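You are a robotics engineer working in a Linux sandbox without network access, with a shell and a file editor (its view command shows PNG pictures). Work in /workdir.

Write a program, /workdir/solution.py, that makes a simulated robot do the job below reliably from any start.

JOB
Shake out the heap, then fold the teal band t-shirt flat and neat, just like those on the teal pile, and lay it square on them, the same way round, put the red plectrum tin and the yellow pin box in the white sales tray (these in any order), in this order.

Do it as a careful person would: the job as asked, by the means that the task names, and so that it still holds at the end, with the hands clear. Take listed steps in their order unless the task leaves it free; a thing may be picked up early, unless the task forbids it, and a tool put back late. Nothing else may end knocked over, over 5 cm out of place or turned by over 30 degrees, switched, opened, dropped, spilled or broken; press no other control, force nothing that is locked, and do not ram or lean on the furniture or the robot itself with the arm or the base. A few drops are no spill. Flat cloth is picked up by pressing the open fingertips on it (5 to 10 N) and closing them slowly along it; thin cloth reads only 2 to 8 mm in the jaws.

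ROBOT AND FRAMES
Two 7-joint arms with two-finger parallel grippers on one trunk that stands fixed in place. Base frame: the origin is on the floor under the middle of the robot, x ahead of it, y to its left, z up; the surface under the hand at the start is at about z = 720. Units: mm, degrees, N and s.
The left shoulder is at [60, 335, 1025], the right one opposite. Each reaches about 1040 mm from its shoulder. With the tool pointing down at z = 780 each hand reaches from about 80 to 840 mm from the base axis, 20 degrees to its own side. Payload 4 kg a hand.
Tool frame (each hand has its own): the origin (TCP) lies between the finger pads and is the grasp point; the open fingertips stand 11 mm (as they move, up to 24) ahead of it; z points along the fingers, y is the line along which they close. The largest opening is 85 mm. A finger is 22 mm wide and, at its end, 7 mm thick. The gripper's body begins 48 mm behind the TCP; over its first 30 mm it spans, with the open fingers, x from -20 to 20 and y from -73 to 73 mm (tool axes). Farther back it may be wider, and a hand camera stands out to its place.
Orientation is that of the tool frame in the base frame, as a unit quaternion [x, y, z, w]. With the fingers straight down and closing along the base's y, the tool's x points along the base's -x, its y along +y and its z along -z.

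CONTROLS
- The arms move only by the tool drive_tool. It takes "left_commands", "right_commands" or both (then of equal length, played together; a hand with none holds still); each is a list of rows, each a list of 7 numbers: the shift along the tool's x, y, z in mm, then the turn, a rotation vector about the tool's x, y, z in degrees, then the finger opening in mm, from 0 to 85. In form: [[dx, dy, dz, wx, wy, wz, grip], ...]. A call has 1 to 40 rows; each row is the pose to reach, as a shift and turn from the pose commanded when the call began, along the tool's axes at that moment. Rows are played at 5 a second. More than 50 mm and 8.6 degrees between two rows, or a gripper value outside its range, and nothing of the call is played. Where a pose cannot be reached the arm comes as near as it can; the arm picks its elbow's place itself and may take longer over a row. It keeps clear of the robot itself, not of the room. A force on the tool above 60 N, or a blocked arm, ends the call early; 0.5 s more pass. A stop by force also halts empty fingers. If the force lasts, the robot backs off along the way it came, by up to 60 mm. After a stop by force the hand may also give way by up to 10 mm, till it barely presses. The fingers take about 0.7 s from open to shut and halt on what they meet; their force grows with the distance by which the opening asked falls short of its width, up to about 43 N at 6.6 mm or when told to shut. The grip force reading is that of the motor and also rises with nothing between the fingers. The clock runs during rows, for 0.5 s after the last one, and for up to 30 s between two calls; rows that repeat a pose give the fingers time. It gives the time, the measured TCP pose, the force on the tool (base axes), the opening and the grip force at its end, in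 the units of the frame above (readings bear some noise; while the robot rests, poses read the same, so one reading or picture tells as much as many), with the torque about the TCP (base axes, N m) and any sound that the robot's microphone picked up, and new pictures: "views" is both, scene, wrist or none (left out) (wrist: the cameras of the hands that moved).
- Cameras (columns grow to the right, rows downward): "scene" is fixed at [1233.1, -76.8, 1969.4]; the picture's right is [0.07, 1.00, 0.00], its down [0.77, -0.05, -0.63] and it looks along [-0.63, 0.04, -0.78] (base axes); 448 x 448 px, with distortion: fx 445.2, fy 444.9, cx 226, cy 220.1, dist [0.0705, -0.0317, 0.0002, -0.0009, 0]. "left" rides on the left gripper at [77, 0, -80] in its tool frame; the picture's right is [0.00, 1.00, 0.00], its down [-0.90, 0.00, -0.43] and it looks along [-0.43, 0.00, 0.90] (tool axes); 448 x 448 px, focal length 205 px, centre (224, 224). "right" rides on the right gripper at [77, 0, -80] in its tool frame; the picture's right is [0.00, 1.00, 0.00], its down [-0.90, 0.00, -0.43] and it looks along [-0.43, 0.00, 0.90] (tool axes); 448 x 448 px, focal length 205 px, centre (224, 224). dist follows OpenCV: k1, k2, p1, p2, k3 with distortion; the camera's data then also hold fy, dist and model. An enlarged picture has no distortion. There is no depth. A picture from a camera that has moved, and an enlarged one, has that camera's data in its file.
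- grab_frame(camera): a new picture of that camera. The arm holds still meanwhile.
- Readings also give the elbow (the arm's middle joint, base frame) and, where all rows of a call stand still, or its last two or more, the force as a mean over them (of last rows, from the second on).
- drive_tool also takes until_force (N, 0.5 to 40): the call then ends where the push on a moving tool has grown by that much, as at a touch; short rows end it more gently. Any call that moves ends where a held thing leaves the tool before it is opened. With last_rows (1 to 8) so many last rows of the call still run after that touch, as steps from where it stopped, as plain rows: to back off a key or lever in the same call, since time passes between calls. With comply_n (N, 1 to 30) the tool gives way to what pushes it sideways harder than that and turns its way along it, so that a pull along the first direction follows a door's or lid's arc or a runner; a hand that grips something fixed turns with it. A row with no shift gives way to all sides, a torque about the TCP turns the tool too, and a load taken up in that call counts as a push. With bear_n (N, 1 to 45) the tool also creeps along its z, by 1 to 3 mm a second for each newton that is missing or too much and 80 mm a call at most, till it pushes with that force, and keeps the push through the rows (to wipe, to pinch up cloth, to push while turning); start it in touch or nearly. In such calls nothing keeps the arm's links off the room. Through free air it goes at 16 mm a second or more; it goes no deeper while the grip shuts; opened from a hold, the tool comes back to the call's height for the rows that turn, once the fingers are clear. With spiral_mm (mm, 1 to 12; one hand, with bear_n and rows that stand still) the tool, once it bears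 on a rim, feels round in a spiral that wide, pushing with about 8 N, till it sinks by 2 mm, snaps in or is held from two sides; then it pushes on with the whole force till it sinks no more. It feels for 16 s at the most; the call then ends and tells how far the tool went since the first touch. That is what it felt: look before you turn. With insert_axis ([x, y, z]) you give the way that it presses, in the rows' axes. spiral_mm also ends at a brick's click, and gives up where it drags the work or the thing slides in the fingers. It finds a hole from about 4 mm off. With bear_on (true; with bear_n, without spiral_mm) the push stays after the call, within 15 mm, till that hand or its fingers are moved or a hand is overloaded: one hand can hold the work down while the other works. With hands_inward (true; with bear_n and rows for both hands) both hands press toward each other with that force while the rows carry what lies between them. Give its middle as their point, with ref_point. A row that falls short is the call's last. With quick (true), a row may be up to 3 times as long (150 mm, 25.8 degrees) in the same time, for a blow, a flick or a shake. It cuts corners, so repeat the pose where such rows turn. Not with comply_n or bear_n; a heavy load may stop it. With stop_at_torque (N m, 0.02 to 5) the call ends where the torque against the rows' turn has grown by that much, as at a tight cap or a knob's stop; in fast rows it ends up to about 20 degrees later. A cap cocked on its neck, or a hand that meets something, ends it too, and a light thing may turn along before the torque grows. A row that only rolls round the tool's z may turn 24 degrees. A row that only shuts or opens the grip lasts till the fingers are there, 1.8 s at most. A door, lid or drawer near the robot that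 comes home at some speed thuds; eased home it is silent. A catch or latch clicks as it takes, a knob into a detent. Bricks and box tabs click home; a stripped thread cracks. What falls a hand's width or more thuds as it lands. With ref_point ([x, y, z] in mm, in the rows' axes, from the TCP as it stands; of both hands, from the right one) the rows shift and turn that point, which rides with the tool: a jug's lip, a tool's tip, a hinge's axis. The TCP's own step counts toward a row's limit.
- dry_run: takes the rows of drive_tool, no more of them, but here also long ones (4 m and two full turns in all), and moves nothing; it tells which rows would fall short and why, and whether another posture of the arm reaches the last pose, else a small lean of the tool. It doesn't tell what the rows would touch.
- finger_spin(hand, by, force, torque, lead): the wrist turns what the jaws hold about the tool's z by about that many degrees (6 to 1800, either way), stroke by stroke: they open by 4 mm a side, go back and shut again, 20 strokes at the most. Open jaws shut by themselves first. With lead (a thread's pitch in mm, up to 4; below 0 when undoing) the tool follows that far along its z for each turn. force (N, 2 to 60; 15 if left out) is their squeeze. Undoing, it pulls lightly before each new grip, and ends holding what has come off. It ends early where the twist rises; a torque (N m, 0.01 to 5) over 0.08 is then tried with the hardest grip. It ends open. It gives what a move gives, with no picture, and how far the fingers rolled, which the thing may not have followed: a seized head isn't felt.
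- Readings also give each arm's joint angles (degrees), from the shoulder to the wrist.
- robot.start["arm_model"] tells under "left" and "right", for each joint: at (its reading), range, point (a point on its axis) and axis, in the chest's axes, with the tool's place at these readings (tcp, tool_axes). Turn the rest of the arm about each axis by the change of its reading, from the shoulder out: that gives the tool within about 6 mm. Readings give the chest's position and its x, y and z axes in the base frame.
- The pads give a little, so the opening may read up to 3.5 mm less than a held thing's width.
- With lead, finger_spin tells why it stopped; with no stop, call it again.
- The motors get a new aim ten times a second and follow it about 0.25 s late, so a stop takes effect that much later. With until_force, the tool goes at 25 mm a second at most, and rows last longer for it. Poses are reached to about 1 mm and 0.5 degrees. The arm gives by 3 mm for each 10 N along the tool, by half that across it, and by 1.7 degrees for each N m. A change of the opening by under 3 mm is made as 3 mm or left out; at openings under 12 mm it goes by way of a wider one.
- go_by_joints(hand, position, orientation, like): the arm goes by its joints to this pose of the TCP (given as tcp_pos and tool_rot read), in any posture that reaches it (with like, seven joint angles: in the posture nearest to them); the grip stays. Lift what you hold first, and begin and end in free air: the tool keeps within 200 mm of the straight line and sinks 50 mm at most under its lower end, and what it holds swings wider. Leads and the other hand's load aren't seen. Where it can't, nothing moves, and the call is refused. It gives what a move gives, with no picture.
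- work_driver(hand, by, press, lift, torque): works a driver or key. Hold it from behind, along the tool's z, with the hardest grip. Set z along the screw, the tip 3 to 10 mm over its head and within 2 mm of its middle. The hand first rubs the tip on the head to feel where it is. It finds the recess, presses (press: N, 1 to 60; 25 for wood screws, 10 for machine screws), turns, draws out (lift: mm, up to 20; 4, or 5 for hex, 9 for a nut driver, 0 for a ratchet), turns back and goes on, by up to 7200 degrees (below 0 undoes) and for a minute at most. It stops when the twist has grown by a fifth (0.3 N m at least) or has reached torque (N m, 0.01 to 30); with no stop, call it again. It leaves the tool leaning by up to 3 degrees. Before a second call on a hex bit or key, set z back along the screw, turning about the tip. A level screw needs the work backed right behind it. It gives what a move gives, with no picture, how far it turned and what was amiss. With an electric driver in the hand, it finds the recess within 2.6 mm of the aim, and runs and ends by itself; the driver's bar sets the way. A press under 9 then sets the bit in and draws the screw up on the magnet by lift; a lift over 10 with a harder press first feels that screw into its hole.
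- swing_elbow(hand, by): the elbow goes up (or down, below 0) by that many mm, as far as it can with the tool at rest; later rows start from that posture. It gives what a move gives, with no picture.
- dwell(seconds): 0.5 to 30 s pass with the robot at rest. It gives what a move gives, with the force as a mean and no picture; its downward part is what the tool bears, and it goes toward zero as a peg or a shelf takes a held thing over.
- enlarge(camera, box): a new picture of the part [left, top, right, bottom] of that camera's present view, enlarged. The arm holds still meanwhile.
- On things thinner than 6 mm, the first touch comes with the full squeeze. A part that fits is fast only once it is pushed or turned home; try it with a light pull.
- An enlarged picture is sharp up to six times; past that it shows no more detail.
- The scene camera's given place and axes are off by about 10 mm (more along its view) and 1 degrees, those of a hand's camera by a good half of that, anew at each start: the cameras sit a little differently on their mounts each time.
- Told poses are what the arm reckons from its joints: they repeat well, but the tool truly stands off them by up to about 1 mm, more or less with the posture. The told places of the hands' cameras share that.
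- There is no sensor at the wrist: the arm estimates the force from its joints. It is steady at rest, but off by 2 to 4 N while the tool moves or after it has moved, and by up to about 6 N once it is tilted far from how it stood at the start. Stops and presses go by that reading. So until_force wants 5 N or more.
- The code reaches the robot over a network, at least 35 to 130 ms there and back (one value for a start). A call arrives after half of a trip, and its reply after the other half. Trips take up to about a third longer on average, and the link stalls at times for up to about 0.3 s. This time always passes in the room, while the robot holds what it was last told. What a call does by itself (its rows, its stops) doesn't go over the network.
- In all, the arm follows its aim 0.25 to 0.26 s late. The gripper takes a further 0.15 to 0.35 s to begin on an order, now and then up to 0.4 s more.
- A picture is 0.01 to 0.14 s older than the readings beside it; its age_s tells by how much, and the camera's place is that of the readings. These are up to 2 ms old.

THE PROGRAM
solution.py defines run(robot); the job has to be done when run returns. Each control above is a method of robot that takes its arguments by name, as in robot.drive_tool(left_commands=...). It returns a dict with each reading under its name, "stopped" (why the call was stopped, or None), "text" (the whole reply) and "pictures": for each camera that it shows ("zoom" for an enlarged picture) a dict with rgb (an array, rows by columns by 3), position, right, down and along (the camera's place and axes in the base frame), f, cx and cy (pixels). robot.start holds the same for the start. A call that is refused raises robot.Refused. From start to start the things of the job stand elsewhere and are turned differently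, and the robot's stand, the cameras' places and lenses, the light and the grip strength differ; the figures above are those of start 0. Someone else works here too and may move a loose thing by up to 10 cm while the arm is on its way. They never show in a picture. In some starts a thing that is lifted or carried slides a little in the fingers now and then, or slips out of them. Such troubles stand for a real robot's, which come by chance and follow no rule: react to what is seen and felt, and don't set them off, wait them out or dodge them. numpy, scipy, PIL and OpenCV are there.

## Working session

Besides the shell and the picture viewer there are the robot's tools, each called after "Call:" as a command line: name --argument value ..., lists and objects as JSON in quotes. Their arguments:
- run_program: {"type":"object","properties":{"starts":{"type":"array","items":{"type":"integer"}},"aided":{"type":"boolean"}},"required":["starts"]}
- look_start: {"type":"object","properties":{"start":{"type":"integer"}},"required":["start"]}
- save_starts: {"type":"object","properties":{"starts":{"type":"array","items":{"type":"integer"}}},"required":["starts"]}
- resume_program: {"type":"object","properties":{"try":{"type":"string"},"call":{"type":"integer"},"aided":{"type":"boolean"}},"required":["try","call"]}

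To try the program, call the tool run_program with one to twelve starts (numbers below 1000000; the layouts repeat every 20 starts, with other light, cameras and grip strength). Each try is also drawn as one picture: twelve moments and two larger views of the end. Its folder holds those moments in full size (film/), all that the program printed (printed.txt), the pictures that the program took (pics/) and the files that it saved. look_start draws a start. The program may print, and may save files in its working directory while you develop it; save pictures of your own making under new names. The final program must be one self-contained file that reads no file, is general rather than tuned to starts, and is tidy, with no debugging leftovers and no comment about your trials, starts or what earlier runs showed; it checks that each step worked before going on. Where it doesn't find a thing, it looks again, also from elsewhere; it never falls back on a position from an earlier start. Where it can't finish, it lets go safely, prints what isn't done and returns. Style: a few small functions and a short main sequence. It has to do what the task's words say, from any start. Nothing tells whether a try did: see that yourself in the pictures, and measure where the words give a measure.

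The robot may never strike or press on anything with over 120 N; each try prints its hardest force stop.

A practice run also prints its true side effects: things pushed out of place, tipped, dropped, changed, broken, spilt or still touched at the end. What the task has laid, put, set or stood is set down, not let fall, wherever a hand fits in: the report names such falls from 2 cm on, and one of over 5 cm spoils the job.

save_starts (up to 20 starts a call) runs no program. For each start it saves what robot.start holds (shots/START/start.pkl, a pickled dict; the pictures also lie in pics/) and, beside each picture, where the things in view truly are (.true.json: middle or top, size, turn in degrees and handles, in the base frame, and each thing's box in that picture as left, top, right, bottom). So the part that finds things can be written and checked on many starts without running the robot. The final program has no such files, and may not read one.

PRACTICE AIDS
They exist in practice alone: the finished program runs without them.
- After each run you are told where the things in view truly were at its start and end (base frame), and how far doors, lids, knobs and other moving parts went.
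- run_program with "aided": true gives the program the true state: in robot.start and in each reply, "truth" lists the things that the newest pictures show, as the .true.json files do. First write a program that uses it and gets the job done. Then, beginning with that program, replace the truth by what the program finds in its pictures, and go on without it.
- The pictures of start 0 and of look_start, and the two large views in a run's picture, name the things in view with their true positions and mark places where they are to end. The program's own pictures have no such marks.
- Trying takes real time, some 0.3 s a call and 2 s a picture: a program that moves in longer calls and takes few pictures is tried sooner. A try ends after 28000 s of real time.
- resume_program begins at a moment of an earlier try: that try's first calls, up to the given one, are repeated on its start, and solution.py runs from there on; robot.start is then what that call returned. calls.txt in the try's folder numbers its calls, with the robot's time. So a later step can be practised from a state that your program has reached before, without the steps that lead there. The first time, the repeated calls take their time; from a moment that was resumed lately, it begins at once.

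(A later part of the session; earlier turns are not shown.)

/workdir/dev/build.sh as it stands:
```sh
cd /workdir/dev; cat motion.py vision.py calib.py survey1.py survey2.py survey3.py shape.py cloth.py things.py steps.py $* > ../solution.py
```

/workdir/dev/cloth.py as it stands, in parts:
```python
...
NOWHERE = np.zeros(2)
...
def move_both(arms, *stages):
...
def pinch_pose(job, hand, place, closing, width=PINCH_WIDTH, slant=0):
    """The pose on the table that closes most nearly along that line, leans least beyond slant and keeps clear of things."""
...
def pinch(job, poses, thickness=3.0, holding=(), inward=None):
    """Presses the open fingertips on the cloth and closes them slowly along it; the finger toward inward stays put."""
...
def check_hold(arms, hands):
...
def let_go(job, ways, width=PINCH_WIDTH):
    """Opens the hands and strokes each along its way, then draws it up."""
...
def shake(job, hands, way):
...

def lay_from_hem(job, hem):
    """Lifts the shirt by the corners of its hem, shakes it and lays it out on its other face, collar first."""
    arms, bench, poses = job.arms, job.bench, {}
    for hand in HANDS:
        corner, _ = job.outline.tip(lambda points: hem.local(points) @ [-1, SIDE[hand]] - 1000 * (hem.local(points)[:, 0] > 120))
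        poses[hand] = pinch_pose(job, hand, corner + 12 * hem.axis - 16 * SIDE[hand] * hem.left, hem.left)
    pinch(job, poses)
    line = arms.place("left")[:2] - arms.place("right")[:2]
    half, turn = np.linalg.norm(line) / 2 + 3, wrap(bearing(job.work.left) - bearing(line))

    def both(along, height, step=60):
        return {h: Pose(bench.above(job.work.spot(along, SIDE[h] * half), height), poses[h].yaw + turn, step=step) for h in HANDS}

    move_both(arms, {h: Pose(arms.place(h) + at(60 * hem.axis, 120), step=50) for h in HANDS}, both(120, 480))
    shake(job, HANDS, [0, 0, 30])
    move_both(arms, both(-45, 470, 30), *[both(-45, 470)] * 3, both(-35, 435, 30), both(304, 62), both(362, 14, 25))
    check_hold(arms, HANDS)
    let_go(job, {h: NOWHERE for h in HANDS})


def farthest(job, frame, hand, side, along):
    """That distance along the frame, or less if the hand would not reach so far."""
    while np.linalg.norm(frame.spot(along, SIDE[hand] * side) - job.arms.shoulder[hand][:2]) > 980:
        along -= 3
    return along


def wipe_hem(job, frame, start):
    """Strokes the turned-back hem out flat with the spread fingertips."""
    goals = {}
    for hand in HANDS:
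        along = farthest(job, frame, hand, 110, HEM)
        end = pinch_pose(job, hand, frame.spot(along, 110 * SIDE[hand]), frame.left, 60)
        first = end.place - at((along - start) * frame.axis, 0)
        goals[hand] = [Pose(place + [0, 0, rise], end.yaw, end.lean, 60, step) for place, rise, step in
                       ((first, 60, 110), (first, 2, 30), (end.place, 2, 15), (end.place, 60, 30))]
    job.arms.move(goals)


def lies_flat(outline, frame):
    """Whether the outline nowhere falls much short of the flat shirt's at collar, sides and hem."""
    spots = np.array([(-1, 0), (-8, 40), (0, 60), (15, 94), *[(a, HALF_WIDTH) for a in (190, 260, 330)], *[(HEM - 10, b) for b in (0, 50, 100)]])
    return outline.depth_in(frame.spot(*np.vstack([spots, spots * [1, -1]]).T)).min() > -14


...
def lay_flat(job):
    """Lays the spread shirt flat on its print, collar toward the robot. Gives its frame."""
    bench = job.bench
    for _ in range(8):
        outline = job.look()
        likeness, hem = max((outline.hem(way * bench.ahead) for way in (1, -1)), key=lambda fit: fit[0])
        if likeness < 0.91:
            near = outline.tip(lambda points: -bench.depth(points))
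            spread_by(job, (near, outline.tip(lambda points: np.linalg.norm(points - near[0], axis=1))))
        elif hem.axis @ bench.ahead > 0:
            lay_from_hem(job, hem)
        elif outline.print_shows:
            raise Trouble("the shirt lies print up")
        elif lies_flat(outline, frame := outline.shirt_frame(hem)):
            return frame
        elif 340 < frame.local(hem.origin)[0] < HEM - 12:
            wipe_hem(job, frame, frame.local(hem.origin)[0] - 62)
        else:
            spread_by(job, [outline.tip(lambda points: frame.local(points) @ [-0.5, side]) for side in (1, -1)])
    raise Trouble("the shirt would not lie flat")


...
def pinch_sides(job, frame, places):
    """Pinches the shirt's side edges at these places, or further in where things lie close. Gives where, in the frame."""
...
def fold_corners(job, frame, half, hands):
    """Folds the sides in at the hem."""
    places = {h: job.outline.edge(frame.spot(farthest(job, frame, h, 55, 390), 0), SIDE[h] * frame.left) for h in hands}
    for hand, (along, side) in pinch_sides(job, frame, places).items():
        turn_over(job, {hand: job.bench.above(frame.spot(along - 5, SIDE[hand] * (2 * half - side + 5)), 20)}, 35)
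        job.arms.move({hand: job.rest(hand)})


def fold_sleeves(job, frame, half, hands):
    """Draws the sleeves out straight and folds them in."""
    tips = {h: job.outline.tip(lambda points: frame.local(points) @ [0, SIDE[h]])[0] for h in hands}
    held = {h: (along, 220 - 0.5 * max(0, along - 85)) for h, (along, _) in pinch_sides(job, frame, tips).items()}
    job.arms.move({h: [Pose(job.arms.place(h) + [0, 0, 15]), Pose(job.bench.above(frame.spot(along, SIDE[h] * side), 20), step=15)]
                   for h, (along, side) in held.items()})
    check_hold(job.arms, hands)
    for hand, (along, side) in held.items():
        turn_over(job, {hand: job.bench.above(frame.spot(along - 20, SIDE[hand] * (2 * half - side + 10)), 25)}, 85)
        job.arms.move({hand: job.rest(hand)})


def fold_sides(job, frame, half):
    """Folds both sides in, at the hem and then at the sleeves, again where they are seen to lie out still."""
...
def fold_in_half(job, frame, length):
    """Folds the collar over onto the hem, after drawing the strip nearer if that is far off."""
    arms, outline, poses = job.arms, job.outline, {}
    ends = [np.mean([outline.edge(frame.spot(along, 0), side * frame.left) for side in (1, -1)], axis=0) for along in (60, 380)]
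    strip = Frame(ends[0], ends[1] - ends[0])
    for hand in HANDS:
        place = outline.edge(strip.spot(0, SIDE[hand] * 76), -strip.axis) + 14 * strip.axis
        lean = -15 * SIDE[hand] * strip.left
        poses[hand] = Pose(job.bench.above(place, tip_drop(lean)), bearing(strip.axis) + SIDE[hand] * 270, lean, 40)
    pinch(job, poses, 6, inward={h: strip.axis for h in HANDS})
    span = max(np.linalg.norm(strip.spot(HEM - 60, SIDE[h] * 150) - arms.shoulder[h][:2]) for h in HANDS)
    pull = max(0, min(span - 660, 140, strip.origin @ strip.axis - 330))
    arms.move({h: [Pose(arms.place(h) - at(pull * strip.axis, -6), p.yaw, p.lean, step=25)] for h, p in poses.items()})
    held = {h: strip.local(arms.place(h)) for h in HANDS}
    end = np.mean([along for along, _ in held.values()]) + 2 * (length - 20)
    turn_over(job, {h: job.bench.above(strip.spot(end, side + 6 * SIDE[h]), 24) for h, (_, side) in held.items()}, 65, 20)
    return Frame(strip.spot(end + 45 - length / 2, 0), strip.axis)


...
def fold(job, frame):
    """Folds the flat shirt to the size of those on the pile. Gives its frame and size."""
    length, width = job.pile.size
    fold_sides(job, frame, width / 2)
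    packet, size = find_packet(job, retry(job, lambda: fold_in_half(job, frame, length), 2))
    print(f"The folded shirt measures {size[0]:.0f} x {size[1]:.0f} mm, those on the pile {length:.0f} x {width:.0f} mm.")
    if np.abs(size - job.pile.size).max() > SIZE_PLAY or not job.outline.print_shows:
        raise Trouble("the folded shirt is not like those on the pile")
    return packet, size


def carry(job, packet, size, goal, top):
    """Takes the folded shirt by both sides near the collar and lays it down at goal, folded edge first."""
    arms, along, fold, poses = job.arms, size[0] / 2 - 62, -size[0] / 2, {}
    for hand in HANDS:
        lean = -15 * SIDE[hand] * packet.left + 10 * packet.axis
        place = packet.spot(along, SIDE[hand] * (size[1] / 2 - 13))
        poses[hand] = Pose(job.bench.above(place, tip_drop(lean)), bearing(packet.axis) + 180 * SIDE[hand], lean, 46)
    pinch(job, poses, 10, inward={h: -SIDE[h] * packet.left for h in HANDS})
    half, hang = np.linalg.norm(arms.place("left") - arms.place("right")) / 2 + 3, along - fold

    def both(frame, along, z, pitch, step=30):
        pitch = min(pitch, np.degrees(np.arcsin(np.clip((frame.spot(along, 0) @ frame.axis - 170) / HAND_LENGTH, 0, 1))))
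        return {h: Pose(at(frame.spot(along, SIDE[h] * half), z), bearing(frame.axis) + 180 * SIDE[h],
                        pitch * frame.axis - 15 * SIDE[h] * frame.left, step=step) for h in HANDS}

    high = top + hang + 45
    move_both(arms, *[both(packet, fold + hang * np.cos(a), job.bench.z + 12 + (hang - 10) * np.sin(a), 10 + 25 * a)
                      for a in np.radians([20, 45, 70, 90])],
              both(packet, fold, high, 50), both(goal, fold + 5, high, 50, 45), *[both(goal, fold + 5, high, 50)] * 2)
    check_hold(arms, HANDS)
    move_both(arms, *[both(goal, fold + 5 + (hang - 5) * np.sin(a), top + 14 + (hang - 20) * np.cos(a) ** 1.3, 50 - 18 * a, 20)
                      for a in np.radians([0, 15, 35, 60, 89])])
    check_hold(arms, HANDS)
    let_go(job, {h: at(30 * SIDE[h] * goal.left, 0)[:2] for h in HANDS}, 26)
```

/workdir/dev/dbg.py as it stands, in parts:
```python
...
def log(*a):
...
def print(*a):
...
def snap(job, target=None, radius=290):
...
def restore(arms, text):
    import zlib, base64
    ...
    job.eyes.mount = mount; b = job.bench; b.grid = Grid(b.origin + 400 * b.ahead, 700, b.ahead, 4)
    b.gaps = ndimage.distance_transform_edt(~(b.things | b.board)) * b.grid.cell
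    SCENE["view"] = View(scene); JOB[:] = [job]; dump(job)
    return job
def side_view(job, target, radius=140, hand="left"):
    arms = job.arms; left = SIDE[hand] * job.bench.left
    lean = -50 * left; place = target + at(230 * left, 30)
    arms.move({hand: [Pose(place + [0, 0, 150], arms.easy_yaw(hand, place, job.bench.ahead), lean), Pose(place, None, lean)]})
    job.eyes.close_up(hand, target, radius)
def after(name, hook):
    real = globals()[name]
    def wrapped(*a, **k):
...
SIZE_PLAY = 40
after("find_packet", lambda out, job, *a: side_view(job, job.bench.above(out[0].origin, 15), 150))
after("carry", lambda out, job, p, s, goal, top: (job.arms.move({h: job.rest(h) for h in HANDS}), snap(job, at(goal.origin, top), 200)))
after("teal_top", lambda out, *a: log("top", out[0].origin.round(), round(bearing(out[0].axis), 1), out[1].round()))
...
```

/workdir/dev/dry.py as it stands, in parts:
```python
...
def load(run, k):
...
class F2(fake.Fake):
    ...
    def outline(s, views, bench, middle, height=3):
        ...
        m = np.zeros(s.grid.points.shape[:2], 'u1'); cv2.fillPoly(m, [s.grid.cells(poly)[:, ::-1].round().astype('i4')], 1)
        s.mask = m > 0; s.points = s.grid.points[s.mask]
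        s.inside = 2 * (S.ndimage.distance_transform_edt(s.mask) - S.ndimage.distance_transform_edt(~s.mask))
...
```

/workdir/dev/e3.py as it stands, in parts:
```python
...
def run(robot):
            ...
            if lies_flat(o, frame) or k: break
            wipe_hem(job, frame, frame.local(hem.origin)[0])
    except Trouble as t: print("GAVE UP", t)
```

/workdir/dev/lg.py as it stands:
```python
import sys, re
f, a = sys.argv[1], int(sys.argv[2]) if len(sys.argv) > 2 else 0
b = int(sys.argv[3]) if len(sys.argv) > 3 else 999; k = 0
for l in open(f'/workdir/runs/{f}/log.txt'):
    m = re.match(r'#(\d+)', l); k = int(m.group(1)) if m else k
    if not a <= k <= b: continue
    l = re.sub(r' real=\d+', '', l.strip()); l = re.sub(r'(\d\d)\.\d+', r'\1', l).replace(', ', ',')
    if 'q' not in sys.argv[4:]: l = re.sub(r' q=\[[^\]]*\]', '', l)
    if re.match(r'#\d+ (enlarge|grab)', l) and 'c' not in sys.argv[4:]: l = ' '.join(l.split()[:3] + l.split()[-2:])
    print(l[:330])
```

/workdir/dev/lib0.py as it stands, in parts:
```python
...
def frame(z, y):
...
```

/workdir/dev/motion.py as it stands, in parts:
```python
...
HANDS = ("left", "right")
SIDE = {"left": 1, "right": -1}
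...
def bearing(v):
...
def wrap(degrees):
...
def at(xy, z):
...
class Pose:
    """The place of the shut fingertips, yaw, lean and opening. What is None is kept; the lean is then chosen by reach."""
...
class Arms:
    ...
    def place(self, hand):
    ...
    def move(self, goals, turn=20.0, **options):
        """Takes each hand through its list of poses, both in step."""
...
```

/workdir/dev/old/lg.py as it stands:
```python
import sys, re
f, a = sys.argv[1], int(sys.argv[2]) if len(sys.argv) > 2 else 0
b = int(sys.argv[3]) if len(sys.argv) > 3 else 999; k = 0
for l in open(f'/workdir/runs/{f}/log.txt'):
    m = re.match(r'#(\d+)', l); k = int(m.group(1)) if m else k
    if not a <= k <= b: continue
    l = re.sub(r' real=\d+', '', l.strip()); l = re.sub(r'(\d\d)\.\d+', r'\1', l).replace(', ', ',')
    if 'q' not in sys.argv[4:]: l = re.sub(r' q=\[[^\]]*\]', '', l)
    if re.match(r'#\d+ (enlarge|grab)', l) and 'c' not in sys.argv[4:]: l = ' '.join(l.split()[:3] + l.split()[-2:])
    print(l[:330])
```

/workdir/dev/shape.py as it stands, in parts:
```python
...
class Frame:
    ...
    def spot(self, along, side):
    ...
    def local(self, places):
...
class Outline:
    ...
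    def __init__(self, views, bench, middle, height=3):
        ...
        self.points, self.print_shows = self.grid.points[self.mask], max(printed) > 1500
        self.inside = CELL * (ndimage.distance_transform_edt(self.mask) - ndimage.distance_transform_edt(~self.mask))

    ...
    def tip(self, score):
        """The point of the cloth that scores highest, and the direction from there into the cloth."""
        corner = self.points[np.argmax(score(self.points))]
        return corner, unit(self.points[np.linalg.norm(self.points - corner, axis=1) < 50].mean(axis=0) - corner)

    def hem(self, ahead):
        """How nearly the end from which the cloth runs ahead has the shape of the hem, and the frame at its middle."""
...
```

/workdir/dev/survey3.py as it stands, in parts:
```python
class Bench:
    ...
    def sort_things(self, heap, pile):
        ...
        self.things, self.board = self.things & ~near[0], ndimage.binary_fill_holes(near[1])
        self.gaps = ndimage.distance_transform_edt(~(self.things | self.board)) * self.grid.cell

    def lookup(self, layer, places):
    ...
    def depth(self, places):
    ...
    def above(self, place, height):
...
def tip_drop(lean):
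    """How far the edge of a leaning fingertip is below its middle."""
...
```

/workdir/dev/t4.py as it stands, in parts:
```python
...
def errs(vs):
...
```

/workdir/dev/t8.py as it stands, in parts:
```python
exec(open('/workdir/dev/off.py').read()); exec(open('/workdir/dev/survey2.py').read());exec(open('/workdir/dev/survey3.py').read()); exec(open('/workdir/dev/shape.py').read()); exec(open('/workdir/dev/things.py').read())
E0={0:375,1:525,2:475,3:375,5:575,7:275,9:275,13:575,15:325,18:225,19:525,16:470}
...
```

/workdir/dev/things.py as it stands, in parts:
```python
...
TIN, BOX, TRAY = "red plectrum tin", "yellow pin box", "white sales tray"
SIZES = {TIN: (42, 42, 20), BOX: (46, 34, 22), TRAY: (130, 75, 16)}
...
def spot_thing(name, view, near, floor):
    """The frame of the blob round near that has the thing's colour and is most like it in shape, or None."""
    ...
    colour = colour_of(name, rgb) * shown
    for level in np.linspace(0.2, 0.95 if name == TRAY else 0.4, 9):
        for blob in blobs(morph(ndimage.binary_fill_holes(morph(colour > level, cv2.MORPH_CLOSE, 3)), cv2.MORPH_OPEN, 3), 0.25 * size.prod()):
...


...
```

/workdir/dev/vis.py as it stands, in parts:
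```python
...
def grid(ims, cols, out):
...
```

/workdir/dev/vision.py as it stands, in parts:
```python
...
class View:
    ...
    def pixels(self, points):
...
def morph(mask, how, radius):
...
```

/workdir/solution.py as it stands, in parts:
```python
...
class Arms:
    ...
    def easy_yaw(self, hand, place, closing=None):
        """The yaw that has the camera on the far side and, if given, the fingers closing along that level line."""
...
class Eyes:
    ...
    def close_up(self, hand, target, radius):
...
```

```bash
cd /workdir && python - <<'E'
s=open('dev/cloth.py').read()
a=s.index('def lay_from_hem'); b=s.index('def lies_flat')
s=s[:a]+'''def lay_from_hem(job, hem):
    """Lifts the shirt by the corners of its hem, shakes it and draws it onto the table over the near edge, its other face up."""
    arms, bench, poses = job.arms, job.bench, {}
    for hand in HANDS:
        corner, _ = job.outline.tip(lambda points: hem.local(points) @ [-1, SIDE[hand]] - 1000 * (hem.local(points)[:, 0] > 120))
        poses[hand] = pinch_pose(job, hand, corner + 15 * hem.axis - 16 * SIDE[hand] * hem.left, hem.left, slant=58)
    pinch(job, poses)
    line = arms.place("left")[:2] - arms.place("right")[:2]
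    half, turn = np.linalg.norm(line) / 2 + 3, wrap(bearing(job.work.left) - bearing(line))
    edge = -bench.depth(job.work.origin)

    def both(along, height, step=60):
        return {h: Pose(bench.above(job.work.spot(along, SIDE[h] * half), height), poses[h].yaw + turn, step=step) for h in HANDS}

    move_both(arms, {h: Pose(arms.place(h) + at(60 * hem.axis, 120), None, poses[h].lean, step=50) for h in HANDS}, both(120, 480))
    shake(job, HANDS, [0, 0, 30])
    move_both(arms, both(edge - 60, 480, 40), *[both(edge - 60, 480)] * 2, both(edge - 60, 240, 50), both(edge + 120, 140, 40),
              both(330, 60, 40), both(380, 40, 25))
    check_hold(arms, HANDS)
    let_go(job, {h: NOWHERE for h in HANDS})


def farthest(job, frame, hand, side, along):
    """That distance along the frame, or less if the hand would not reach so far."""
    while np.linalg.norm(frame.spot(along, SIDE[hand] * side) - job.arms.shoulder[hand][:2]) > 978:
        along -= 3
    return along


def wipe_hem(job, frame, crease):
    """Scoops a turned-back hem over with the spread fingertips."""
    goals = {}
    for hand in HANDS:
        last = farthest(job, frame, hand, 115, crease + 35)
        end = pinch_pose(job, hand, frame.spot(last, 115 * SIDE[hand]), frame.left, 50)
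        goals[hand] = [Pose(end.place + at(min(0, crease + along - last) * frame.axis, rise), end.yaw, end.lean, end.grip, step)
                       for along, rise, step in ((-62, 60, 110), (-62, 2, 30), (-25, 2, 15), (-5, 18, 12), (15, 18, 12), (35, 8, 12), (35, 60, 30))]
    job.arms.move(goals)


'''+s[b:]
s=s.replace("wipe_hem(job, frame, frame.local(hem.origin)[0] - 62)","wipe_hem(job, frame, frame.local(hem.origin)[0])")
s=s.replace("farthest(job, frame, h, 55, 390)","farthest(job, frame, h, 30, 390)")
s=s.replace('''    held = {h: (along, 220 - 0.5 * max(0, along - 85)) for h, (along, _) in pinch_sides(job, frame, tips).items()}
    job.arms.move({h: [Pose(job.arms.place(h) + [0, 0, 15]), Pose(job.bench.above(frame.spot(along, SIDE[h] * side), 20), step=15)]''','''    held = {h: (along, max(side, 185)) for h, (along, side) in pinch_sides(job, frame, tips).items()}
    job.arms.move({h: [Pose(job.arms.place(h) + [0, 0, 15]), Pose(job.bench.above(frame.spot(along, SIDE[h] * (side + 8)), 20), step=15)]''')
s=s.replace("(2 * half - side + 10)), 25)}, 85)","(2 * half - side)), 25)}, 85)").replace("(2 * half - side + 5)), 20)}, 35)","(2 * half - side + 18)), 20)}, 35)")
s=s.replace("fold_sides(job, frame, width / 2)","fold_sides(job, frame, width / 2 - 4)")
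s=s.replace("2 * (length - 20)","2 * (length - 15)")
s=s.replace('''        place = packet.spot(along, SIDE[hand] * (size[1] / 2 - 13))
        poses[hand] = Pose(job.bench.above(place, tip_drop(lean)), bearing(packet.axis) + 180 * SIDE[hand], lean, 46)''','''        place = packet.spot(along, SIDE[hand] * (52 + width / 2))
        poses[hand] = Pose(job.bench.above(place, tip_drop(lean)), bearing(packet.axis) + 180 * SIDE[hand], lean, width)''')
s=s.replace("    arms, along, fold, poses = job.arms, size[0] / 2 - 62, -size[0] / 2, {}","    arms, along, fold, width, poses = job.arms, size[0] / 2 - 70, -size[0] / 2, size[1] / 2 - 44, {}")
open('dev/cloth.py','w').write(s)

s=open('dev/shape.py').read()
s=s.replace('''        self.inside =''','''        self.free = self.points[bench.lookup(bench.gaps, self.points) > 15]
        self.inside =''')
s=s.replace('''        """The point of the cloth that scores highest, and the direction from there into the cloth."""
        corner = self.points[np.argmax(score(self.points))]''','''        """The point of the cloth, clear of other things, that scores highest, and the direction from there into the cloth."""
        corner = self.free[np.argmax(score(self.free))]''')
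open('dev/shape.py','w').write(s)

s=open('dev/survey3.py').read()
s=s.replace('''        self.gaps = ndimage.distance_transform_edt(~(self.things | self.board)) * self.grid.cell
''','''        taken = morph(self.things, cv2.MORPH_CLOSE, 10) | self.board
        self.gaps = (ndimage.distance_transform_edt(~taken) - ndimage.distance_transform_edt(taken)) * self.grid.cell
''')
open('dev/survey3.py','w').write(s)
s=open('dev/things.py').read()
s=s.replace("np.linspace(0.2, 0.95 if name == TRAY else 0.4, 9)","np.linspace(0.2, 0.95, 11) if name == TRAY else np.linspace(0.08, 0.38, 11)")
open('dev/things.py','w').write(s)
d=open('dev/dbg.py').read()
d=d.replace("    b.gaps = ndimage.distance_transform_edt(~(b.things | b.board)) * b.grid.cell\n","    taken = morph(b.things, cv2.MORPH_CLOSE, 10) | b.board; b.gaps = (ndimage.distance_transform_edt(~taken) - ndimage.distance_transform_edt(taken)) * 4\n")
open('dev/dbg.py','w').write(d)
E
sh dev/build.sh; cat > dev/t10.py <<'E'
import sys, glob, numpy as np
sys.path[:0]=['/workdir','/workdir/dev']; import solution as S; from t9 import load
bad=0;n=0;errs=[]
for pat in sys.argv[1:]:
 for f in sorted(glob.glob(f'/workdir/runs/{pat}/pic*.pkl')):
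  v=load(f)
  if 'find_thing' not in v.who or not v.all: continue
  for t in v.all:
    if t['name'] in S.SIZES:
      c=np.array(t['centre']); px=v.pixels(c); m=S.SIZES[t['name']][0]*v.focal/np.linalg.norm(c-v.origin)*.6+5
      if (px<m).any() or (px>448-m).any(): continue
      fr=S.spot_thing(t['name'],v,c[:2]+[10,-10],748.); n+=1
      if fr is None or np.linalg.norm(fr.origin-c[:2])>6: bad+=1; print(f[14:],t['name'],None if fr is None else (fr.origin-c[:2]).round())
      else: errs.append(np.linalg.norm(fr.origin-c[:2]))
print(n,bad,np.mean(errs),np.max(errs))
E
python dev/t10.py '033*' 2>&1 | tail -20; python dev/dry.py 0 1 2 3 5 6 7 9 13 15 18 19 | grep -v '^  *[ry]\|The folded'
```

```text
Traceback (most recent call last):
  File "/workdir/dev/t10.py", line 6, in <module>
    v=load(f)
  File "/workdir/dev/t9.py", line 6, in load
    p,t=pickle.load(open(f,'rb')); v=S.View(p,p['hand'],Rotation.from_quat(p['tool']),p['mount'] if p.get('mount') is not None else np.zeros(6)); v.all=p['all']; v.who=p['who']; return v
                                                        ~~~~~~~~~~~~~~~~~~^^^^^^^^^^^
  File "scipy/spatial/transform/_rotation.pyx", line 1012, in scipy.spatial.transform._rotation.Rotation.from_quat
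  File "scipy/spatial/transform/_rotation.pyx", line 850, in scipy.spatial.transform._rotation.Rotation.__init__
ValueError: Expected `quat` to have shape (4,) or (N, 4), got ().
0 Traceback (most recent call last):
  File "/workdir/solution.py", line 830, in shake_out
    string_out(job, length, job.heap_hand)
    ~~~~~~~~~~^^^^^^^^^^^^^^^^^^^^^^^^^^^^
  File "/workdir/solution.py", line 758, in string_out
    pinch_tips(job, {taker: outline.tip(lambda points: np.linalg.norm(points - end, axis=1))}, holding=[hand])
                            ~~~~~~~~~~~^^^^^^^^^^^^^^^^^^^^^^^^^^^^^^^^^^^^^^^^^^^^^^^^^^^^^
  File "/workdir/solution.py", line 531, in tip
    corner = self.free[np.argmax(score(self.free))]
             ^^^^^^^^^
AttributeError: 'Outline' object has no attribute 'free'

1 Traceback (most recent call last):
  File "/workdir/solution.py", line 830, in shake_out
    string_out(job, length, job.heap_hand)
    ~~~~~~~~~~^^^^^^^^^^^^^^^^^^^^^^^^^^^^
  File "/workdir/solution.py", line 758, in string_out
    pinch_tips(job, {taker: outline.tip(lambda points: np.linalg.norm(points - end, axis=1))}, holding=[hand])
                            ~~~~~~~~~~~^^^^^^^^^^^^^^^^^^^^^^^^^^^^^^^^^^^^^^^^^^^^^^^^^^^^^
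  File "/workdir/solution.py", line 531, in tip
    corner = self.free[np.argmax(score(self.free))]
             ^^^^^^^^^
AttributeError: 'Outline' object has no attribute 'free'

2 Traceback (most recent call last):
  File "/workdir/solution.py", line 830, in shake_out
    string_out(job, length, job.heap_hand)
    ~~~~~~~~~~^^^^^^^^^^^^^^^^^^^^^^^^^^^^
  File "/workdir/solution.py", line 758, in string_out
    pinch_tips(job, {taker: outline.tip(lambda points: np.linalg.norm(points - end, axis=1))}, holding=[hand])
                            ~~~~~~~~~~~^^^^^^^^^^^^^^^^^^^^^^^^^^^^^^^^^^^^^^^^^^^^^^^^^^^^^
  File "/workdir/solution.py", line 531, in tip
    corner = self.free[np.argmax(score(self.free))]
             ^^^^^^^^^
AttributeError: 'Outline' object has no attribute 'free'

3 Traceback (most recent call last):
  File "/workdir/solution.py", line 830, in shake_out
    string_out(job, length, job.heap_hand)
    ~~~~~~~~~~^^^^^^^^^^^^^^^^^^^^^^^^^^^^
  File "/workdir/solution.py", line 758, in string_out
    pinch_tips(job, {taker: outline.tip(lambda points: np.linalg.norm(points - end, axis=1))}, holding=[hand])
                            ~~~~~~~~~~~^^^^^^^^^^^^^^^^^^^^^^^^^^^^^^^^^^^^^^^^^^^^^^^^^^^^^
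  File "/workdir/solution.py", line 531, in tip
    corner = self.free[np.argmax(score(self.free))]
             ^^^^^^^^^
AttributeError: 'Outline' object has no attribute 'free'

5 Traceback (most recent call last):
  File "/workdir/solution.py", line 830, in shake_out
    string_out(job, length, job.heap_hand)
    ~~~~~~~~~~^^^^^^^^^^^^^^^^^^^^^^^^^^^^
  File "/workdir/solution.py", line 758, in string_out
    pinch_tips(job, {taker: outline.tip(lambda points: np.linalg.norm(points - end, axis=1))}, holding=[hand])
                            ~~~~~~~~~~~^^^^^^^^^^^^^^^^^^^^^^^^^^^^^^^^^^^^^^^^^^^^^^^^^^^^^
  File "/workdir/solution.py", line 531, in tip
    corner = self.free[np.argmax(score(self.free))]
             ^^^^^^^^^
AttributeError: 'Outline' object has no attribute 'free'
Traceback (most recent call last):
  File "/workdir/dev/dry.py", line 21, in <module>
    R = F2(n); R.held = 0; V = {k: load(f'006_start{n}', k) for k in (7, 9, 17, 18, 19, 20)}
                                   ~~~~^^^^^^^^^^^^^^^^^^^^
  File "/workdir/dev/dry.py", line 7, in load
    p, t = pickle.load(open(f'/workdir/runs/{run}/pic{k:03d}.pkl', 'rb'))
                       ~~~~^^^^^^^^^^^^^^^^^^^^^^^^^^^^^^^^^^^^^^^^^^^^^
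FileNotFoundError: [Errno 2] No such file or directory: '/workdir/runs/006_start6/pic007.pkl'
```

```bash
cd /workdir && sed -i 's/s.points = s.grid.points\[s.mask\]$/s.points = s.free = s.grid.points[s.mask]/' dev/dry.py && sed -i "s/v=S.View(p,p\['hand'\],Rotation.from_quat(p\['tool'\])/v=S.View(p,p['hand'],Rotation.from_quat(p['tool'] or [0,0,0,1])/" dev/t9.py; python dev/t10.py '033*' 2>&1 | tail -20; python dev/dry.py 0 1 2 3 5 7 9 13 15 18 19 2>&1| grep -v '^  *[ry]\|The folded' | cut -c1-200
```

```text
033_start2/pic114.pkl white sales tray None
033_start2/pic116.pkl white sales tray None
033_start2/pic118.pkl white sales tray None
033_start2/pic120.pkl white sales tray None
033_start2/pic122.pkl white sales tray None
033_start9/pic155.pkl red plectrum tin None
172 6 1.1911503500852831 3.605551275463989
0 done t 201 work [404. -24.] depth 30.0 landing [451. -81.] shift [0. 0.]
1 done t 230 work [549.   3.] depth 30.0 landing [548. -27.] shift [-31. 177.]
2 done t 227 work [494.  13.] depth 30.0 landing [492. -67.] shift [-27. 137.]
3 done t 201 work [404.  67.] depth 30.0 landing [419.  27.] shift [0. 0.]
5 done t 233 work [595.  14.] depth 30.0 landing [595. -76.] shift [-65. 200.]
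7 done t 200 work [315. 100.] depth 30.0 landing [313.  30.] shift [0. 0.]
9 done t 232 work [ 351. -265.] depth 75.0 landing [ 351. -315.] shift [-50. 141.]
13 done t 226 work [601.  -8.] depth 30.0 landing [631. -38.] shift [-41. 113.]
15 done t 201 work [350. 101.] depth 30.0 landing [395.  81.] shift [0. 0.]
   TROUBLE the left hand does not reach [161. 329. 960.] run/shirt_onto_pile/lay_flat/lay_from_hem/move_both/move/complete/loud
Starting the shirt again, as the left hand does not reach [161. 329. 960.].
18 done t 249 work [341. 186.] depth 120.0 landing [356. 116.] shift [0. 0.]
19 done t 230 work [556. -34.] depth 30.0 landing [ 556. -114.] shift [-58. 160.]
```

```bash
cd /workdir && python - <<'E'
s=open('dev/cloth.py').read()
s=s.replace('''    edge = -bench.depth(job.work.origin)
''','''    edge = -bench.depth(job.work.origin)
    near = max(edge - 60, 245 - job.work.origin @ bench.ahead)
    low = 240 if near < edge - 20 else 400
''').replace('''    move_both(arms, both(edge - 60, 480, 40), *[both(edge - 60, 480)] * 2, both(edge - 60, 240, 50), both(edge + 120, 140, 40),
              both(330, 60, 40), both(380, 40, 25))''','''    move_both(arms, both(near, 480, 40), *[both(near, 480)] * 2, both(near, low, 50), both(near + 180, 0.55 * low, 40),
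              both(330, 60, 40), both(380, 40, 25))''')
open('dev/cloth.py','w').write(s)
d=open('dev/dbg.py').read()
d=d.replace("snap(job, at(goal.origin, top), 200)))","snap(job, at(goal.origin, top), 170), side_view(job, at(goal.origin, top + 15), 130, job.pile.hand) if top > 750 else None))")
d=d.replace("place = target + at(230 * left, 30)","place = target + at(230 * left, 30 if target[2] < 780 else 10)")
open('dev/dbg.py','w').write(d)
E
sh dev/build.sh; python dev/dry.py 7 9 18 2>&1| grep -v '^  *[ry]\|The folded' | cut -c1-200; sh dev/build.sh dbg.py
```

```text
7 done t 200 work [315. 100.] depth 30.0 landing [313.  30.] shift [0. 0.]
9 done t 232 work [ 351. -265.] depth 75.0 landing [ 351. -315.] shift [-50. 141.]
18 done t 203 work [341. 186.] depth 120.0 landing [356. 116.] shift [0. 0.]
```

```bash
cd /workdir && python - <<'E'
d=open('dev/dbg.py').read()
d=d.replace("side_view(job, at(goal.origin, top + 15), 130, job.pile.hand) if top > 750 else None","side_view(job, at(goal.origin, top + 15), 130) if top > 750 else None")
d=d.replace('''    arms.move({hand: [Pose(place + [0, 0, 150], arms.easy_yaw(hand, place, job.bench.ahead), lean), Pose(place, None, lean)]})
    job.eyes.close_up(hand, target, radius)''','''    try:
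        arms.move({hand: [Pose(place + [0, 0, 150], arms.easy_yaw(hand, place, job.bench.ahead), lean), Pose(place, None, lean)]})
        job.eyes.close_up(hand, target, radius)
    except Trouble as t: log("no side view", t)''')
d=d.replace('''after("find_packet", lambda out, job, *a: side_view(job, job.bench.above(out[0].origin, 15), 150))\n''','')
open('dev/dbg.py','w').write(d)
E
sh dev/build.sh dbg.py; python -c "import ast;ast.parse(open('solution.py').read())"
```

```text
(no output)
```

Call:
run_program --starts '[1,2,7,9,13,18]' --aided true

```text
start 1: the program ran to its end; ended at 251 s after 131 calls; force stops 0; side effects: none; picture: runs/035_start1/film.png
truly, at the start (base frame, mm): teal band t-shirt middle [663.0, 411.0, 751.0], its own corners (two of the hem, then the upper outer ends) [[666.0, 343.0, 722.0], [661.0, 401.0, 721.0], [761.0, 446.0, 721.0], [589.0, 356.0, 721.0]], the middle of its top edge [671.0, 511.0, 722.0], 20% lying open; red plectrum tin middle [644.0, -385.0, 758.0], turned -101.0 degrees; tray top [632.0, -489.0, 752.0], turned -101.0 degrees; yellow pin box middle [659.0, -319.0, 759.0], turned -101.0 degrees; white sales tray middle [632.0, -489.0, 756.0], turned -101.0 degrees; folded teal t-shirt middle [804.0, -458.0, 800.0], turned -100.0 degrees; black merch board middle [759.0, -449.0, 734.0], turned -101.0 degrees; folded teal t-shirt middle [809.0, -462.0, 779.0], turned -99.0 degrees; folded teal t-shirt middle [802.0, -466.0, 758.0], turned -102.0 degrees
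truly, at the end (base frame, mm): teal band t-shirt middle [782.0, -7.0, 734.0], its own corners (two of the hem, then the upper outer ends) [[822.0, 43.0, 728.0], [822.0, -133.0, 744.0], [816.0, 38.0, 737.0], [829.0, -30.0, 738.0]], the middle of its top edge [857.0, -23.0, 743.0], 30% lying open; red plectrum tin middle [627.0, -516.0, 762.0], turned -102.0 degrees; tray top [632.0, -489.0, 752.0], turned -100.0 degrees; yellow pin box middle [637.0, -459.0, 763.0], turned -100.0 degrees; white sales tray middle [632.0, -489.0, 756.0], turned -100.0 degrees
truly, parts that move: badge die slide slides from 0 (shut) to 100 (open) mm: 0 at the start, 0 to 0 on the way, 0 at the end
The folded shirt measures 203 x 231 mm, those on the pile 213 x 185 mm.
Starting the shirt again, as the folded shirt is not like those on the pile.
GAVE UP the shirt is not folded and on the pile

start 2: the program ran to its end; ended at 304 s after 161 calls; force stops 0; side effects: none; picture: runs/035_start2/film.png
truly, at the start (base frame, mm): teal band t-shirt middle [577.0, 356.0, 751.0], its own corners (two of the hem, then the upper outer ends) [[584.0, 289.0, 722.0], [576.0, 347.0, 721.0], [673.0, 397.0, 721.0], [506.0, 297.0, 721.0]], the middle of its top edge [579.0, 457.0, 722.0], 21% lying open; red plectrum tin middle [591.0, -409.0, 758.0], turned -100.0 degrees; tray top [580.0, -512.0, 752.0], turned -100.0 degrees; yellow pin box middle [605.0, -342.0, 759.0], turned -100.0 degrees; white sales tray middle [580.0, -512.0, 756.0], turned -100.0 degrees; blue lead plug middle [770.0, 247.0, 727.0], turned -178.0 degrees; folded teal t-shirt middle [751.0, -479.0, 800.0], turned -99.0 degrees; black merch board middle [707.0, -471.0, 734.0], turned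 -100.0 degrees
truly, at the end (base frame, mm): teal band t-shirt middle [730.0, -470.0, 823.0], its own corners (two of the hem, then the upper outer ends) [[787.0, -450.0, 820.0], [787.0, -516.0, 816.0], [777.0, -461.0, 815.0], [761.0, -514.0, 835.0]], the middle of its top edge [835.0, -484.0, 812.0], 28% lying open; red plectrum tin middle [566.0, -526.0, 762.0], turned -98.0 degrees; tray top [569.0, -500.0, 752.0], turned -100.0 degrees; yellow pin box middle [574.0, -472.0, 763.0], turned -100.0 degrees; folded teal t-shirt middle [737.0, -474.0, 800.0], turned -101.0 degrees; white sales tray middle [569.0, -500.0, 756.0], turned -100.0 degrees; folded teal t-shirt middle [743.0, -477.0, 779.0], turned -100.0 degrees; folded teal t-shirt middle [737.0, -479.0, 758.0], turned -102.0 degrees; black merch board middle [694.0, -460.0, 734.0], turned -100.0 degrees
truly, parts that move: badge die slide slides from 0 (shut) to 100 (open) mm: 0 at the start, 0 to 0 on the way, 0 at the end
The folded shirt measures 209 x 194 mm, those on the pile 214 x 186 mm.
Not done: the white sales tray is not in sight.

start 7: the program ran to its end; ended at 155 s after 89 calls; force stops 0; side effects: none; picture: runs/035_start7/film.png
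truly, at the start (base frame, mm): teal band t-shirt middle [388.0, 468.0, 751.0], its own corners (two of the hem, then the upper outer ends) [[390.0, 400.0, 722.0], [386.0, 459.0, 721.0], [486.0, 501.0, 721.0], [313.0, 414.0, 721.0]], the middle of its top edge [398.0, 568.0, 722.0], 21% lying open; red plectrum tin middle [387.0, -318.0, 758.0], turned -101.0 degrees; tray top [375.0, -422.0, 752.0], turned -101.0 degrees; yellow pin box middle [402.0, -252.0, 759.0], turned -101.0 degrees; folded teal t-shirt middle [546.0, -391.0, 800.0], turned -100.0 degrees; folded teal t-shirt middle [552.0, -395.0, 779.0], turned -99.0 degrees; folded teal t-shirt middle [545.0, -399.0, 758.0], turned -102.0 degrees; black merch board middle [502.0, -382.0, 734.0], turned -101.0 degrees; blue lead plug middle [570.0, 347.0, 727.0], turned -178.0 degrees; white sales tray middle [375.0, -422.0, 756.0], turned -101.0 degrees; blue lead plug middle [640.0, 347.0, 727.0], turned -1.0 degrees; red lead plug middle [720.0, 347.0, 727.0], turned -1.0 degrees; red lead plug middle [780.0, 347.0, 727.0], turned -178.0 degrees; blue jack lead middle [606.0, 500.0, 724.0]
truly, at the end (base frame, mm): teal band t-shirt middle [611.0, 0.0, 728.0], its own corners (two of the hem, then the upper outer ends) [[391.0, 117.0, 722.0], [439.0, -178.0, 733.0], [696.0, -188.0, 741.0], [708.0, 237.0, 721.0]], the middle of its top edge [615.0, 11.0, 722.0], 71% lying open; red plectrum tin middle [369.0, -449.0, 762.0], turned -101.0 degrees; tray top [375.0, -422.0, 752.0], turned -101.0 degrees; yellow pin box middle [381.0, -394.0, 763.0], turned -101.0 degrees; folded teal t-shirt middle [546.0, -392.0, 800.0], turned -100.0 degrees; folded teal t-shirt middle [552.0, -395.0, 779.0], turned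 -99.0 degrees; white sales tray middle [375.0, -422.0, 756.0], turned -101.0 degrees; folded teal t-shirt middle [545.0, -399.0, 758.0], turned -102.0 degrees; black merch board middle [502.0, -382.0, 734.0], turned -101.0 degrees; blue jack lead middle [606.0, 500.0, 724.0]
truly, parts that move: badge die slide slides from 0 (shut) to 100 (open) mm: 0 at the start, 0 to 0 on the way, 0 at the end
Starting the shirt again, as the left hand fell short of [411. 101. 732.].
GAVE UP the shirt is not folded and on the pile

start 9: the program ran to its end; ended at 125 s after 57 calls; force stops 0; side effects: none; picture: runs/035_start9/film.png
truly, at the start (base frame, mm): teal band t-shirt middle [371.0, 114.0, 751.0], its own corners (two of the hem, then the upper outer ends) [[374.0, 46.0, 722.0], [369.0, 105.0, 721.0], [469.0, 148.0, 721.0], [297.0, 59.0, 721.0]], the middle of its top edge [380.0, 214.0, 722.0], 20% lying open; red plectrum tin middle [378.0, -721.0, 758.0], turned -74.0 degrees; tray top [414.0, -818.0, 752.0], turned -74.0 degrees; yellow pin box middle [361.0, -654.0, 759.0], turned -74.0 degrees; folded teal t-shirt middle [553.0, -714.0, 800.0], turned -73.0 degrees; folded teal t-shirt middle [558.0, -706.0, 779.0], turned -72.0 degrees; blue lead plug middle [570.0, -53.0, 727.0], turned -178.0 degrees; folded teal t-shirt middle [554.0, -712.0, 758.0], turned -75.0 degrees; black merch board middle [509.0, -726.0, 734.0], turned -74.0 degrees; blue lead plug middle [640.0, -53.0, 727.0], turned -1.0 degrees; white sales tray middle [414.0, -818.0, 756.0], turned -74.0 degrees; blue jack lead middle [606.0, 100.0, 724.0]; red lead plug middle [720.0, -53.0, 727.0], turned -1.0 degrees
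truly, at the end (base frame, mm): teal band t-shirt middle [503.0, -255.0, 742.0], its own corners (two of the hem, then the upper outer ends) [[479.0, -123.0, 768.0], [496.0, -386.0, 786.0], [484.0, -426.0, 721.0], [475.0, -87.0, 721.0]], the middle of its top edge [549.0, -264.0, 722.0], 25% lying open; red plectrum tin middle [378.0, -721.0, 758.0], turned -74.0 degrees; tray top [414.0, -818.0, 752.0], turned -74.0 degrees; yellow pin box middle [361.0, -655.0, 759.0], turned -74.0 degrees; blue lead plug middle [570.0, -53.0, 727.0], turned -178.0 degrees; blue lead plug middle [640.0, -53.0, 727.0], turned -1.0 degrees; folded teal t-shirt middle [553.0, -714.0, 800.0], turned -73.0 degrees; folded teal t-shirt middle [558.0, -706.0, 779.0], turned -72.0 degrees; black merch board middle [509.0, -726.0, 734.0], turned -74.0 degrees; folded teal t-shirt middle [555.0, -712.0, 758.0], turned -75.0 degrees; red lead plug middle [720.0, -53.0, 727.0], turned -1.0 degrees; white sales tray middle [414.0, -818.0, 756.0], turned -74.0 degrees; blue jack lead middle [606.0, 100.0, 724.0]; red lead plug middle [780.0, -53.0, 727.0], turned -178.0 degrees; red jack lead middle [751.0, 98.0, 724.0]; cable tester middle [890.0, -40.0, 740.0], turned -90.0 degrees
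Starting the shirt again, as the left hand fell short of [ 736. -116.  760.].
GAVE UP the shirt is not folded and on the pile
Not done: the right hand fell short of [ 330. -784.  967.].

start 13: the program ran to its end; ended at 255 s after 131 calls; force stops 0; side effects: none; picture: runs/035_start13/film.png
truly, at the start (base frame, mm): teal band t-shirt middle [682.0, 372.0, 751.0], its own corners (two of the hem, then the upper outer ends) [[692.0, 304.0, 722.0], [681.0, 362.0, 722.0], [776.0, 417.0, 721.0], [614.0, 309.0, 721.0]], the middle of its top edge [679.0, 473.0, 722.0], 20% lying open; red plectrum tin middle [652.0, -436.0, 758.0], turned -75.0 degrees; tray top [686.0, -535.0, 752.0], turned -75.0 degrees; yellow pin box middle [637.0, -370.0, 759.0], turned -75.0 degrees; white sales tray middle [686.0, -535.0, 756.0], turned -75.0 degrees; folded teal t-shirt middle [828.0, -434.0, 800.0], turned -75.0 degrees; black merch board middle [784.0, -444.0, 734.0], turned -75.0 degrees; folded teal t-shirt middle [833.0, -425.0, 779.0], turned -74.0 degrees; folded teal t-shirt middle [829.0, -431.0, 758.0], turned -76.0 degrees
truly, at the end (base frame, mm): teal band t-shirt middle [853.0, 11.0, 734.0], its own corners (two of the hem, then the upper outer ends) [[883.0, 135.0, 732.0], [911.0, -29.0, 727.0], [896.0, 65.0, 725.0], [912.0, 18.0, 737.0]], the middle of its top edge [957.0, 48.0, 722.0], 29% lying open; red plectrum tin middle [693.0, -563.0, 762.0], turned -77.0 degrees; tray top [686.0, -536.0, 752.0], turned -75.0 degrees; yellow pin box middle [679.0, -508.0, 763.0], turned -74.0 degrees; white sales tray middle [686.0, -536.0, 756.0], turned -75.0 degrees
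The folded shirt measures 215 x 192 mm, those on the pile 214 x 188 mm.
Starting the shirt again, as the right hand fell short of [ 856. -606.  767.].
GAVE UP the shirt is not folded and on the pile

start 18: the program ran to its end; ended at 223 s after 119 calls; force stops 0; side effects: none; picture: runs/035_start18/film.png
truly, at the start (base frame, mm): teal band t-shirt middle [327.0, 638.0, 751.0], its own corners (two of the hem, then the upper outer ends) [[326.0, 571.0, 722.0], [325.0, 629.0, 721.0], [427.0, 667.0, 721.0], [250.0, 588.0, 721.0]], the middle of its top edge [342.0, 738.0, 722.0], 20% lying open; red plectrum tin middle [308.0, -187.0, 758.0], turned -96.0 degrees; tray top [304.0, -292.0, 752.0], turned -96.0 degrees; yellow pin box middle [318.0, -120.0, 759.0], turned -96.0 degrees; folded teal t-shirt middle [473.0, -248.0, 800.0], turned -96.0 degrees; folded teal t-shirt middle [478.0, -248.0, 779.0], turned -95.0 degrees; folded teal t-shirt middle [472.0, -256.0, 758.0], turned -98.0 degrees; black merch board middle [428.0, -243.0, 734.0], turned -96.0 degrees; blue lead plug middle [520.0, 497.0, 727.0], turned -178.0 degrees; white sales tray middle [304.0, -292.0, 756.0], turned -96.0 degrees; blue lead plug middle [590.0, 497.0, 727.0], turned -1.0 degrees; blue jack lead middle [556.0, 650.0, 724.0]; red lead plug middle [670.0, 497.0, 727.0], turned -1.0 degrees
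truly, at the end (base frame, mm): teal band t-shirt middle [521.0, 193.0, 725.0], its own corners (two of the hem, then the upper outer ends) [[718.0, 209.0, 733.0], [733.0, 64.0, 730.0], [412.0, -26.0, 725.0], [395.0, 343.0, 736.0]], the middle of its top edge [322.0, 212.0, 727.0], 85% lying open; red plectrum tin middle [299.0, -318.0, 762.0], turned -95.0 degrees; tray top [304.0, -291.0, 752.0], turned -96.0 degrees; yellow pin box middle [307.0, -262.0, 763.0], turned -98.0 degrees; folded teal t-shirt middle [473.0, -249.0, 800.0], turned -96.0 degrees; folded teal t-shirt middle [478.0, -248.0, 779.0], turned -95.0 degrees; folded teal t-shirt middle [472.0, -256.0, 758.0], turned -98.0 degrees; blue jack lead middle [556.0, 650.0, 724.0]; white sales tray middle [304.0, -291.0, 756.0], turned -96.0 degrees; black merch board middle [428.0, -243.0, 734.0], turned -96.0 degrees; blue lead plug middle [520.0, 497.0, 727.0], turned -178.0 degrees
Trying again, as the left hand fell short of [ 439.  687. 1100.].
Trying again, as the left hand fell short of [ 439.  687. 1100.].
Trying again, as the left hand fell short of [ 439.  687. 1100.].
Starting the shirt again, as the sides would not stay folded.
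GAVE UP the shirt is not folded and on the pile
```

```bash
cd /workdir; for r in 7 9 13 18; do echo == $r; grep -n -B3 -m1 'PRINT \(Start\|Trying\)' runs/035_start$r/log.txt | sed -E 's/ real=[0-9]+//; s/([0-9]{2})\.[0-9]+/\1/g; s/, /,/g; s/F\[[^]]*\]//g' | cut -c1-620; done; grep -B2 'Not done' runs/035_start9/log.txt | sed -E 's/ real=[0-9]+//; s/([0-9]{2})\.[0-9]+/\1/g; s/, /,/g; s/F\[[^]]*\]//g' | cut -c1-600
```

```text
== 7
55-likeness 1.01 [ 1. -0.]
56-likeness 0.64 [-1.  0.]
57-#49 t=96 n=5 l [393,99,821]  o=36 q=[32,75,-64,135,102,118,-176] r [435,-154,814]  o=36 q=[51,45,-10,138,107,58,-175] !left hand out of reach,approached as far as the arm can: row 4 (row 4: joint 6,7 at its end (1 is at the shoulder); short by 10 mm and 2.0 degrees) @lay_flat/lay_from_hem/pinch
58:PRINT Starting the shirt again,as the left hand fell short of [411. 101. 732.].
== 9
60-#52 t=109 n=9 l [473,-111,1217]  o=3.6 q=[43,32,-11,35,7,95,-49] r [472,-397,1217]  o=1.6 q=[-74,26,-104,76,-144,-92,174] @lay_flat/lay_from_hem
61-#53 t=113 n=10 l [473,-110,1217]  o=3.1 q=[43,32,-11,35,7,95,-49] r [472,-395,1217]  o=1.6 q=[-68,32,-111,76,-135,-98,166] @lay_flat/lay_from_hem/shake
62-#54 t=115 n=29 l [243,-110,1222]  o=3.1 q=[55,11,-16,65,4,86,-70] r [257,-391,1218]  o=1.6 q=[-110,44,-175,111,-134,-102,142] !right hand out of reach,approached as far as the arm can: row 6 (row 6: joint 3 at its end (1 is at the shoulder); short by 28 mm and 3.0 degrees) @lay_flat/lay_from_hem
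63:PRINT Starting the shirt again,as the left hand fell short of [ 736. -116.  760.].
== 13
107-box [856.  14.] 14 [215. 192.]
108-PRINT The folded shirt measures 215 x 192 mm,those on the pile 214 x 188 mm.
109-#93 t=197 n=9 l [438,482,1126]  o=85 q=[-34,8,-15,83,2,82,-2] r [842,-602,773]  o=0.0 q=[-30,77,-30,30,18,53,-53] @stack/push_board
110:PRINT Starting the shirt again,as the right hand fell short of [ 856. -606.  767.].
== 18
75-#63 t=138 n=8 l [704,257,758]  o=2.9 q=[-160,-68,-137,56,-42,70,19] @fold/fold_sides/fold_corners/turn_over
76-#64 t=141 n=8 l [700,227,833]  o=23 q=[-157,-62,-135,53,-40,77,15] @fold/fold_sides/fold_corners/turn_over/let_go
77-#65 t=144 n=7 l [485,602,1081]  o=85 q=[-175,-47,-87,70,-52,101,38] !left hand out of reach,approached as far as the arm can: row 6 (row 6: joint 1 at its end (1 is at the shoulder); short by 9.0 mm and 1.0 degrees) @fold/fold_sides/fold_corners
78:PRINT Trying again,as the left hand fell short of [ 439.  687. 1100.].
PRINT GAVE UP the shirt is not folded and on the pile
#57 t=125 n=6 r [392,-637,956]  o=85 q=[-79,81,-123,94,-102,-117,175] !right hand out of reach,approached as far as the arm can: row 5 (row 5: joint 6,7 at its end (1 is at the shoulder); short by 75 mm and 1.0 degrees) @fill_tray/find_thing
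PRINT Not done: the right hand fell short of [ 330. -784.  967.].
```

```bash
cd /workdir && python dev/show.py 035_start1,035_start2,035_start13,035_start18 6 280 1 'lay_flat|fold|side_view|snap'; for r in 1 2 13 18; do python dev/lg.py 035_start$r 0 300 | grep '^flat\|^pinched\|^widths' | tr '\n' ';' | sed 's/array//g'; echo; done
```

```text
flat True [537.  -3.] -0.1 print False;pinched [([391.,129.]),([391.,131.])];pinched [([105.,168.]),([117.,168.])];widths [(30,66,-92),(100,77,-91),(170,86,-85),(250,96,-82),(330,97,-85),(400,82,-102)] -2 415;
flat True [480.   4.] -0.8 print False;pinched [([392.,128.]),([392.,135.])];pinched [([106.,174.]),([ 98.,168.])];widths [(30,80,-90),(100,85,-91),(170,88,-90),(250,92,-92),(330,91,-89),(400,90,-86)] 7 435;
flat True [589.   0.] 0.5 print False;pinched [([393.,125.]),([391.,126.])];pinched [([ 90.,161.]),([135.,180.])];widths [(30,70,-86),(100,75,-93),(170,81,-87),(250,86,-82),(330,92,-76),(400,115,-71)] 13 432;
flat True [318. 209.] -2.8 print False;pinched [([390.,126.]),([389.,121.])];
```

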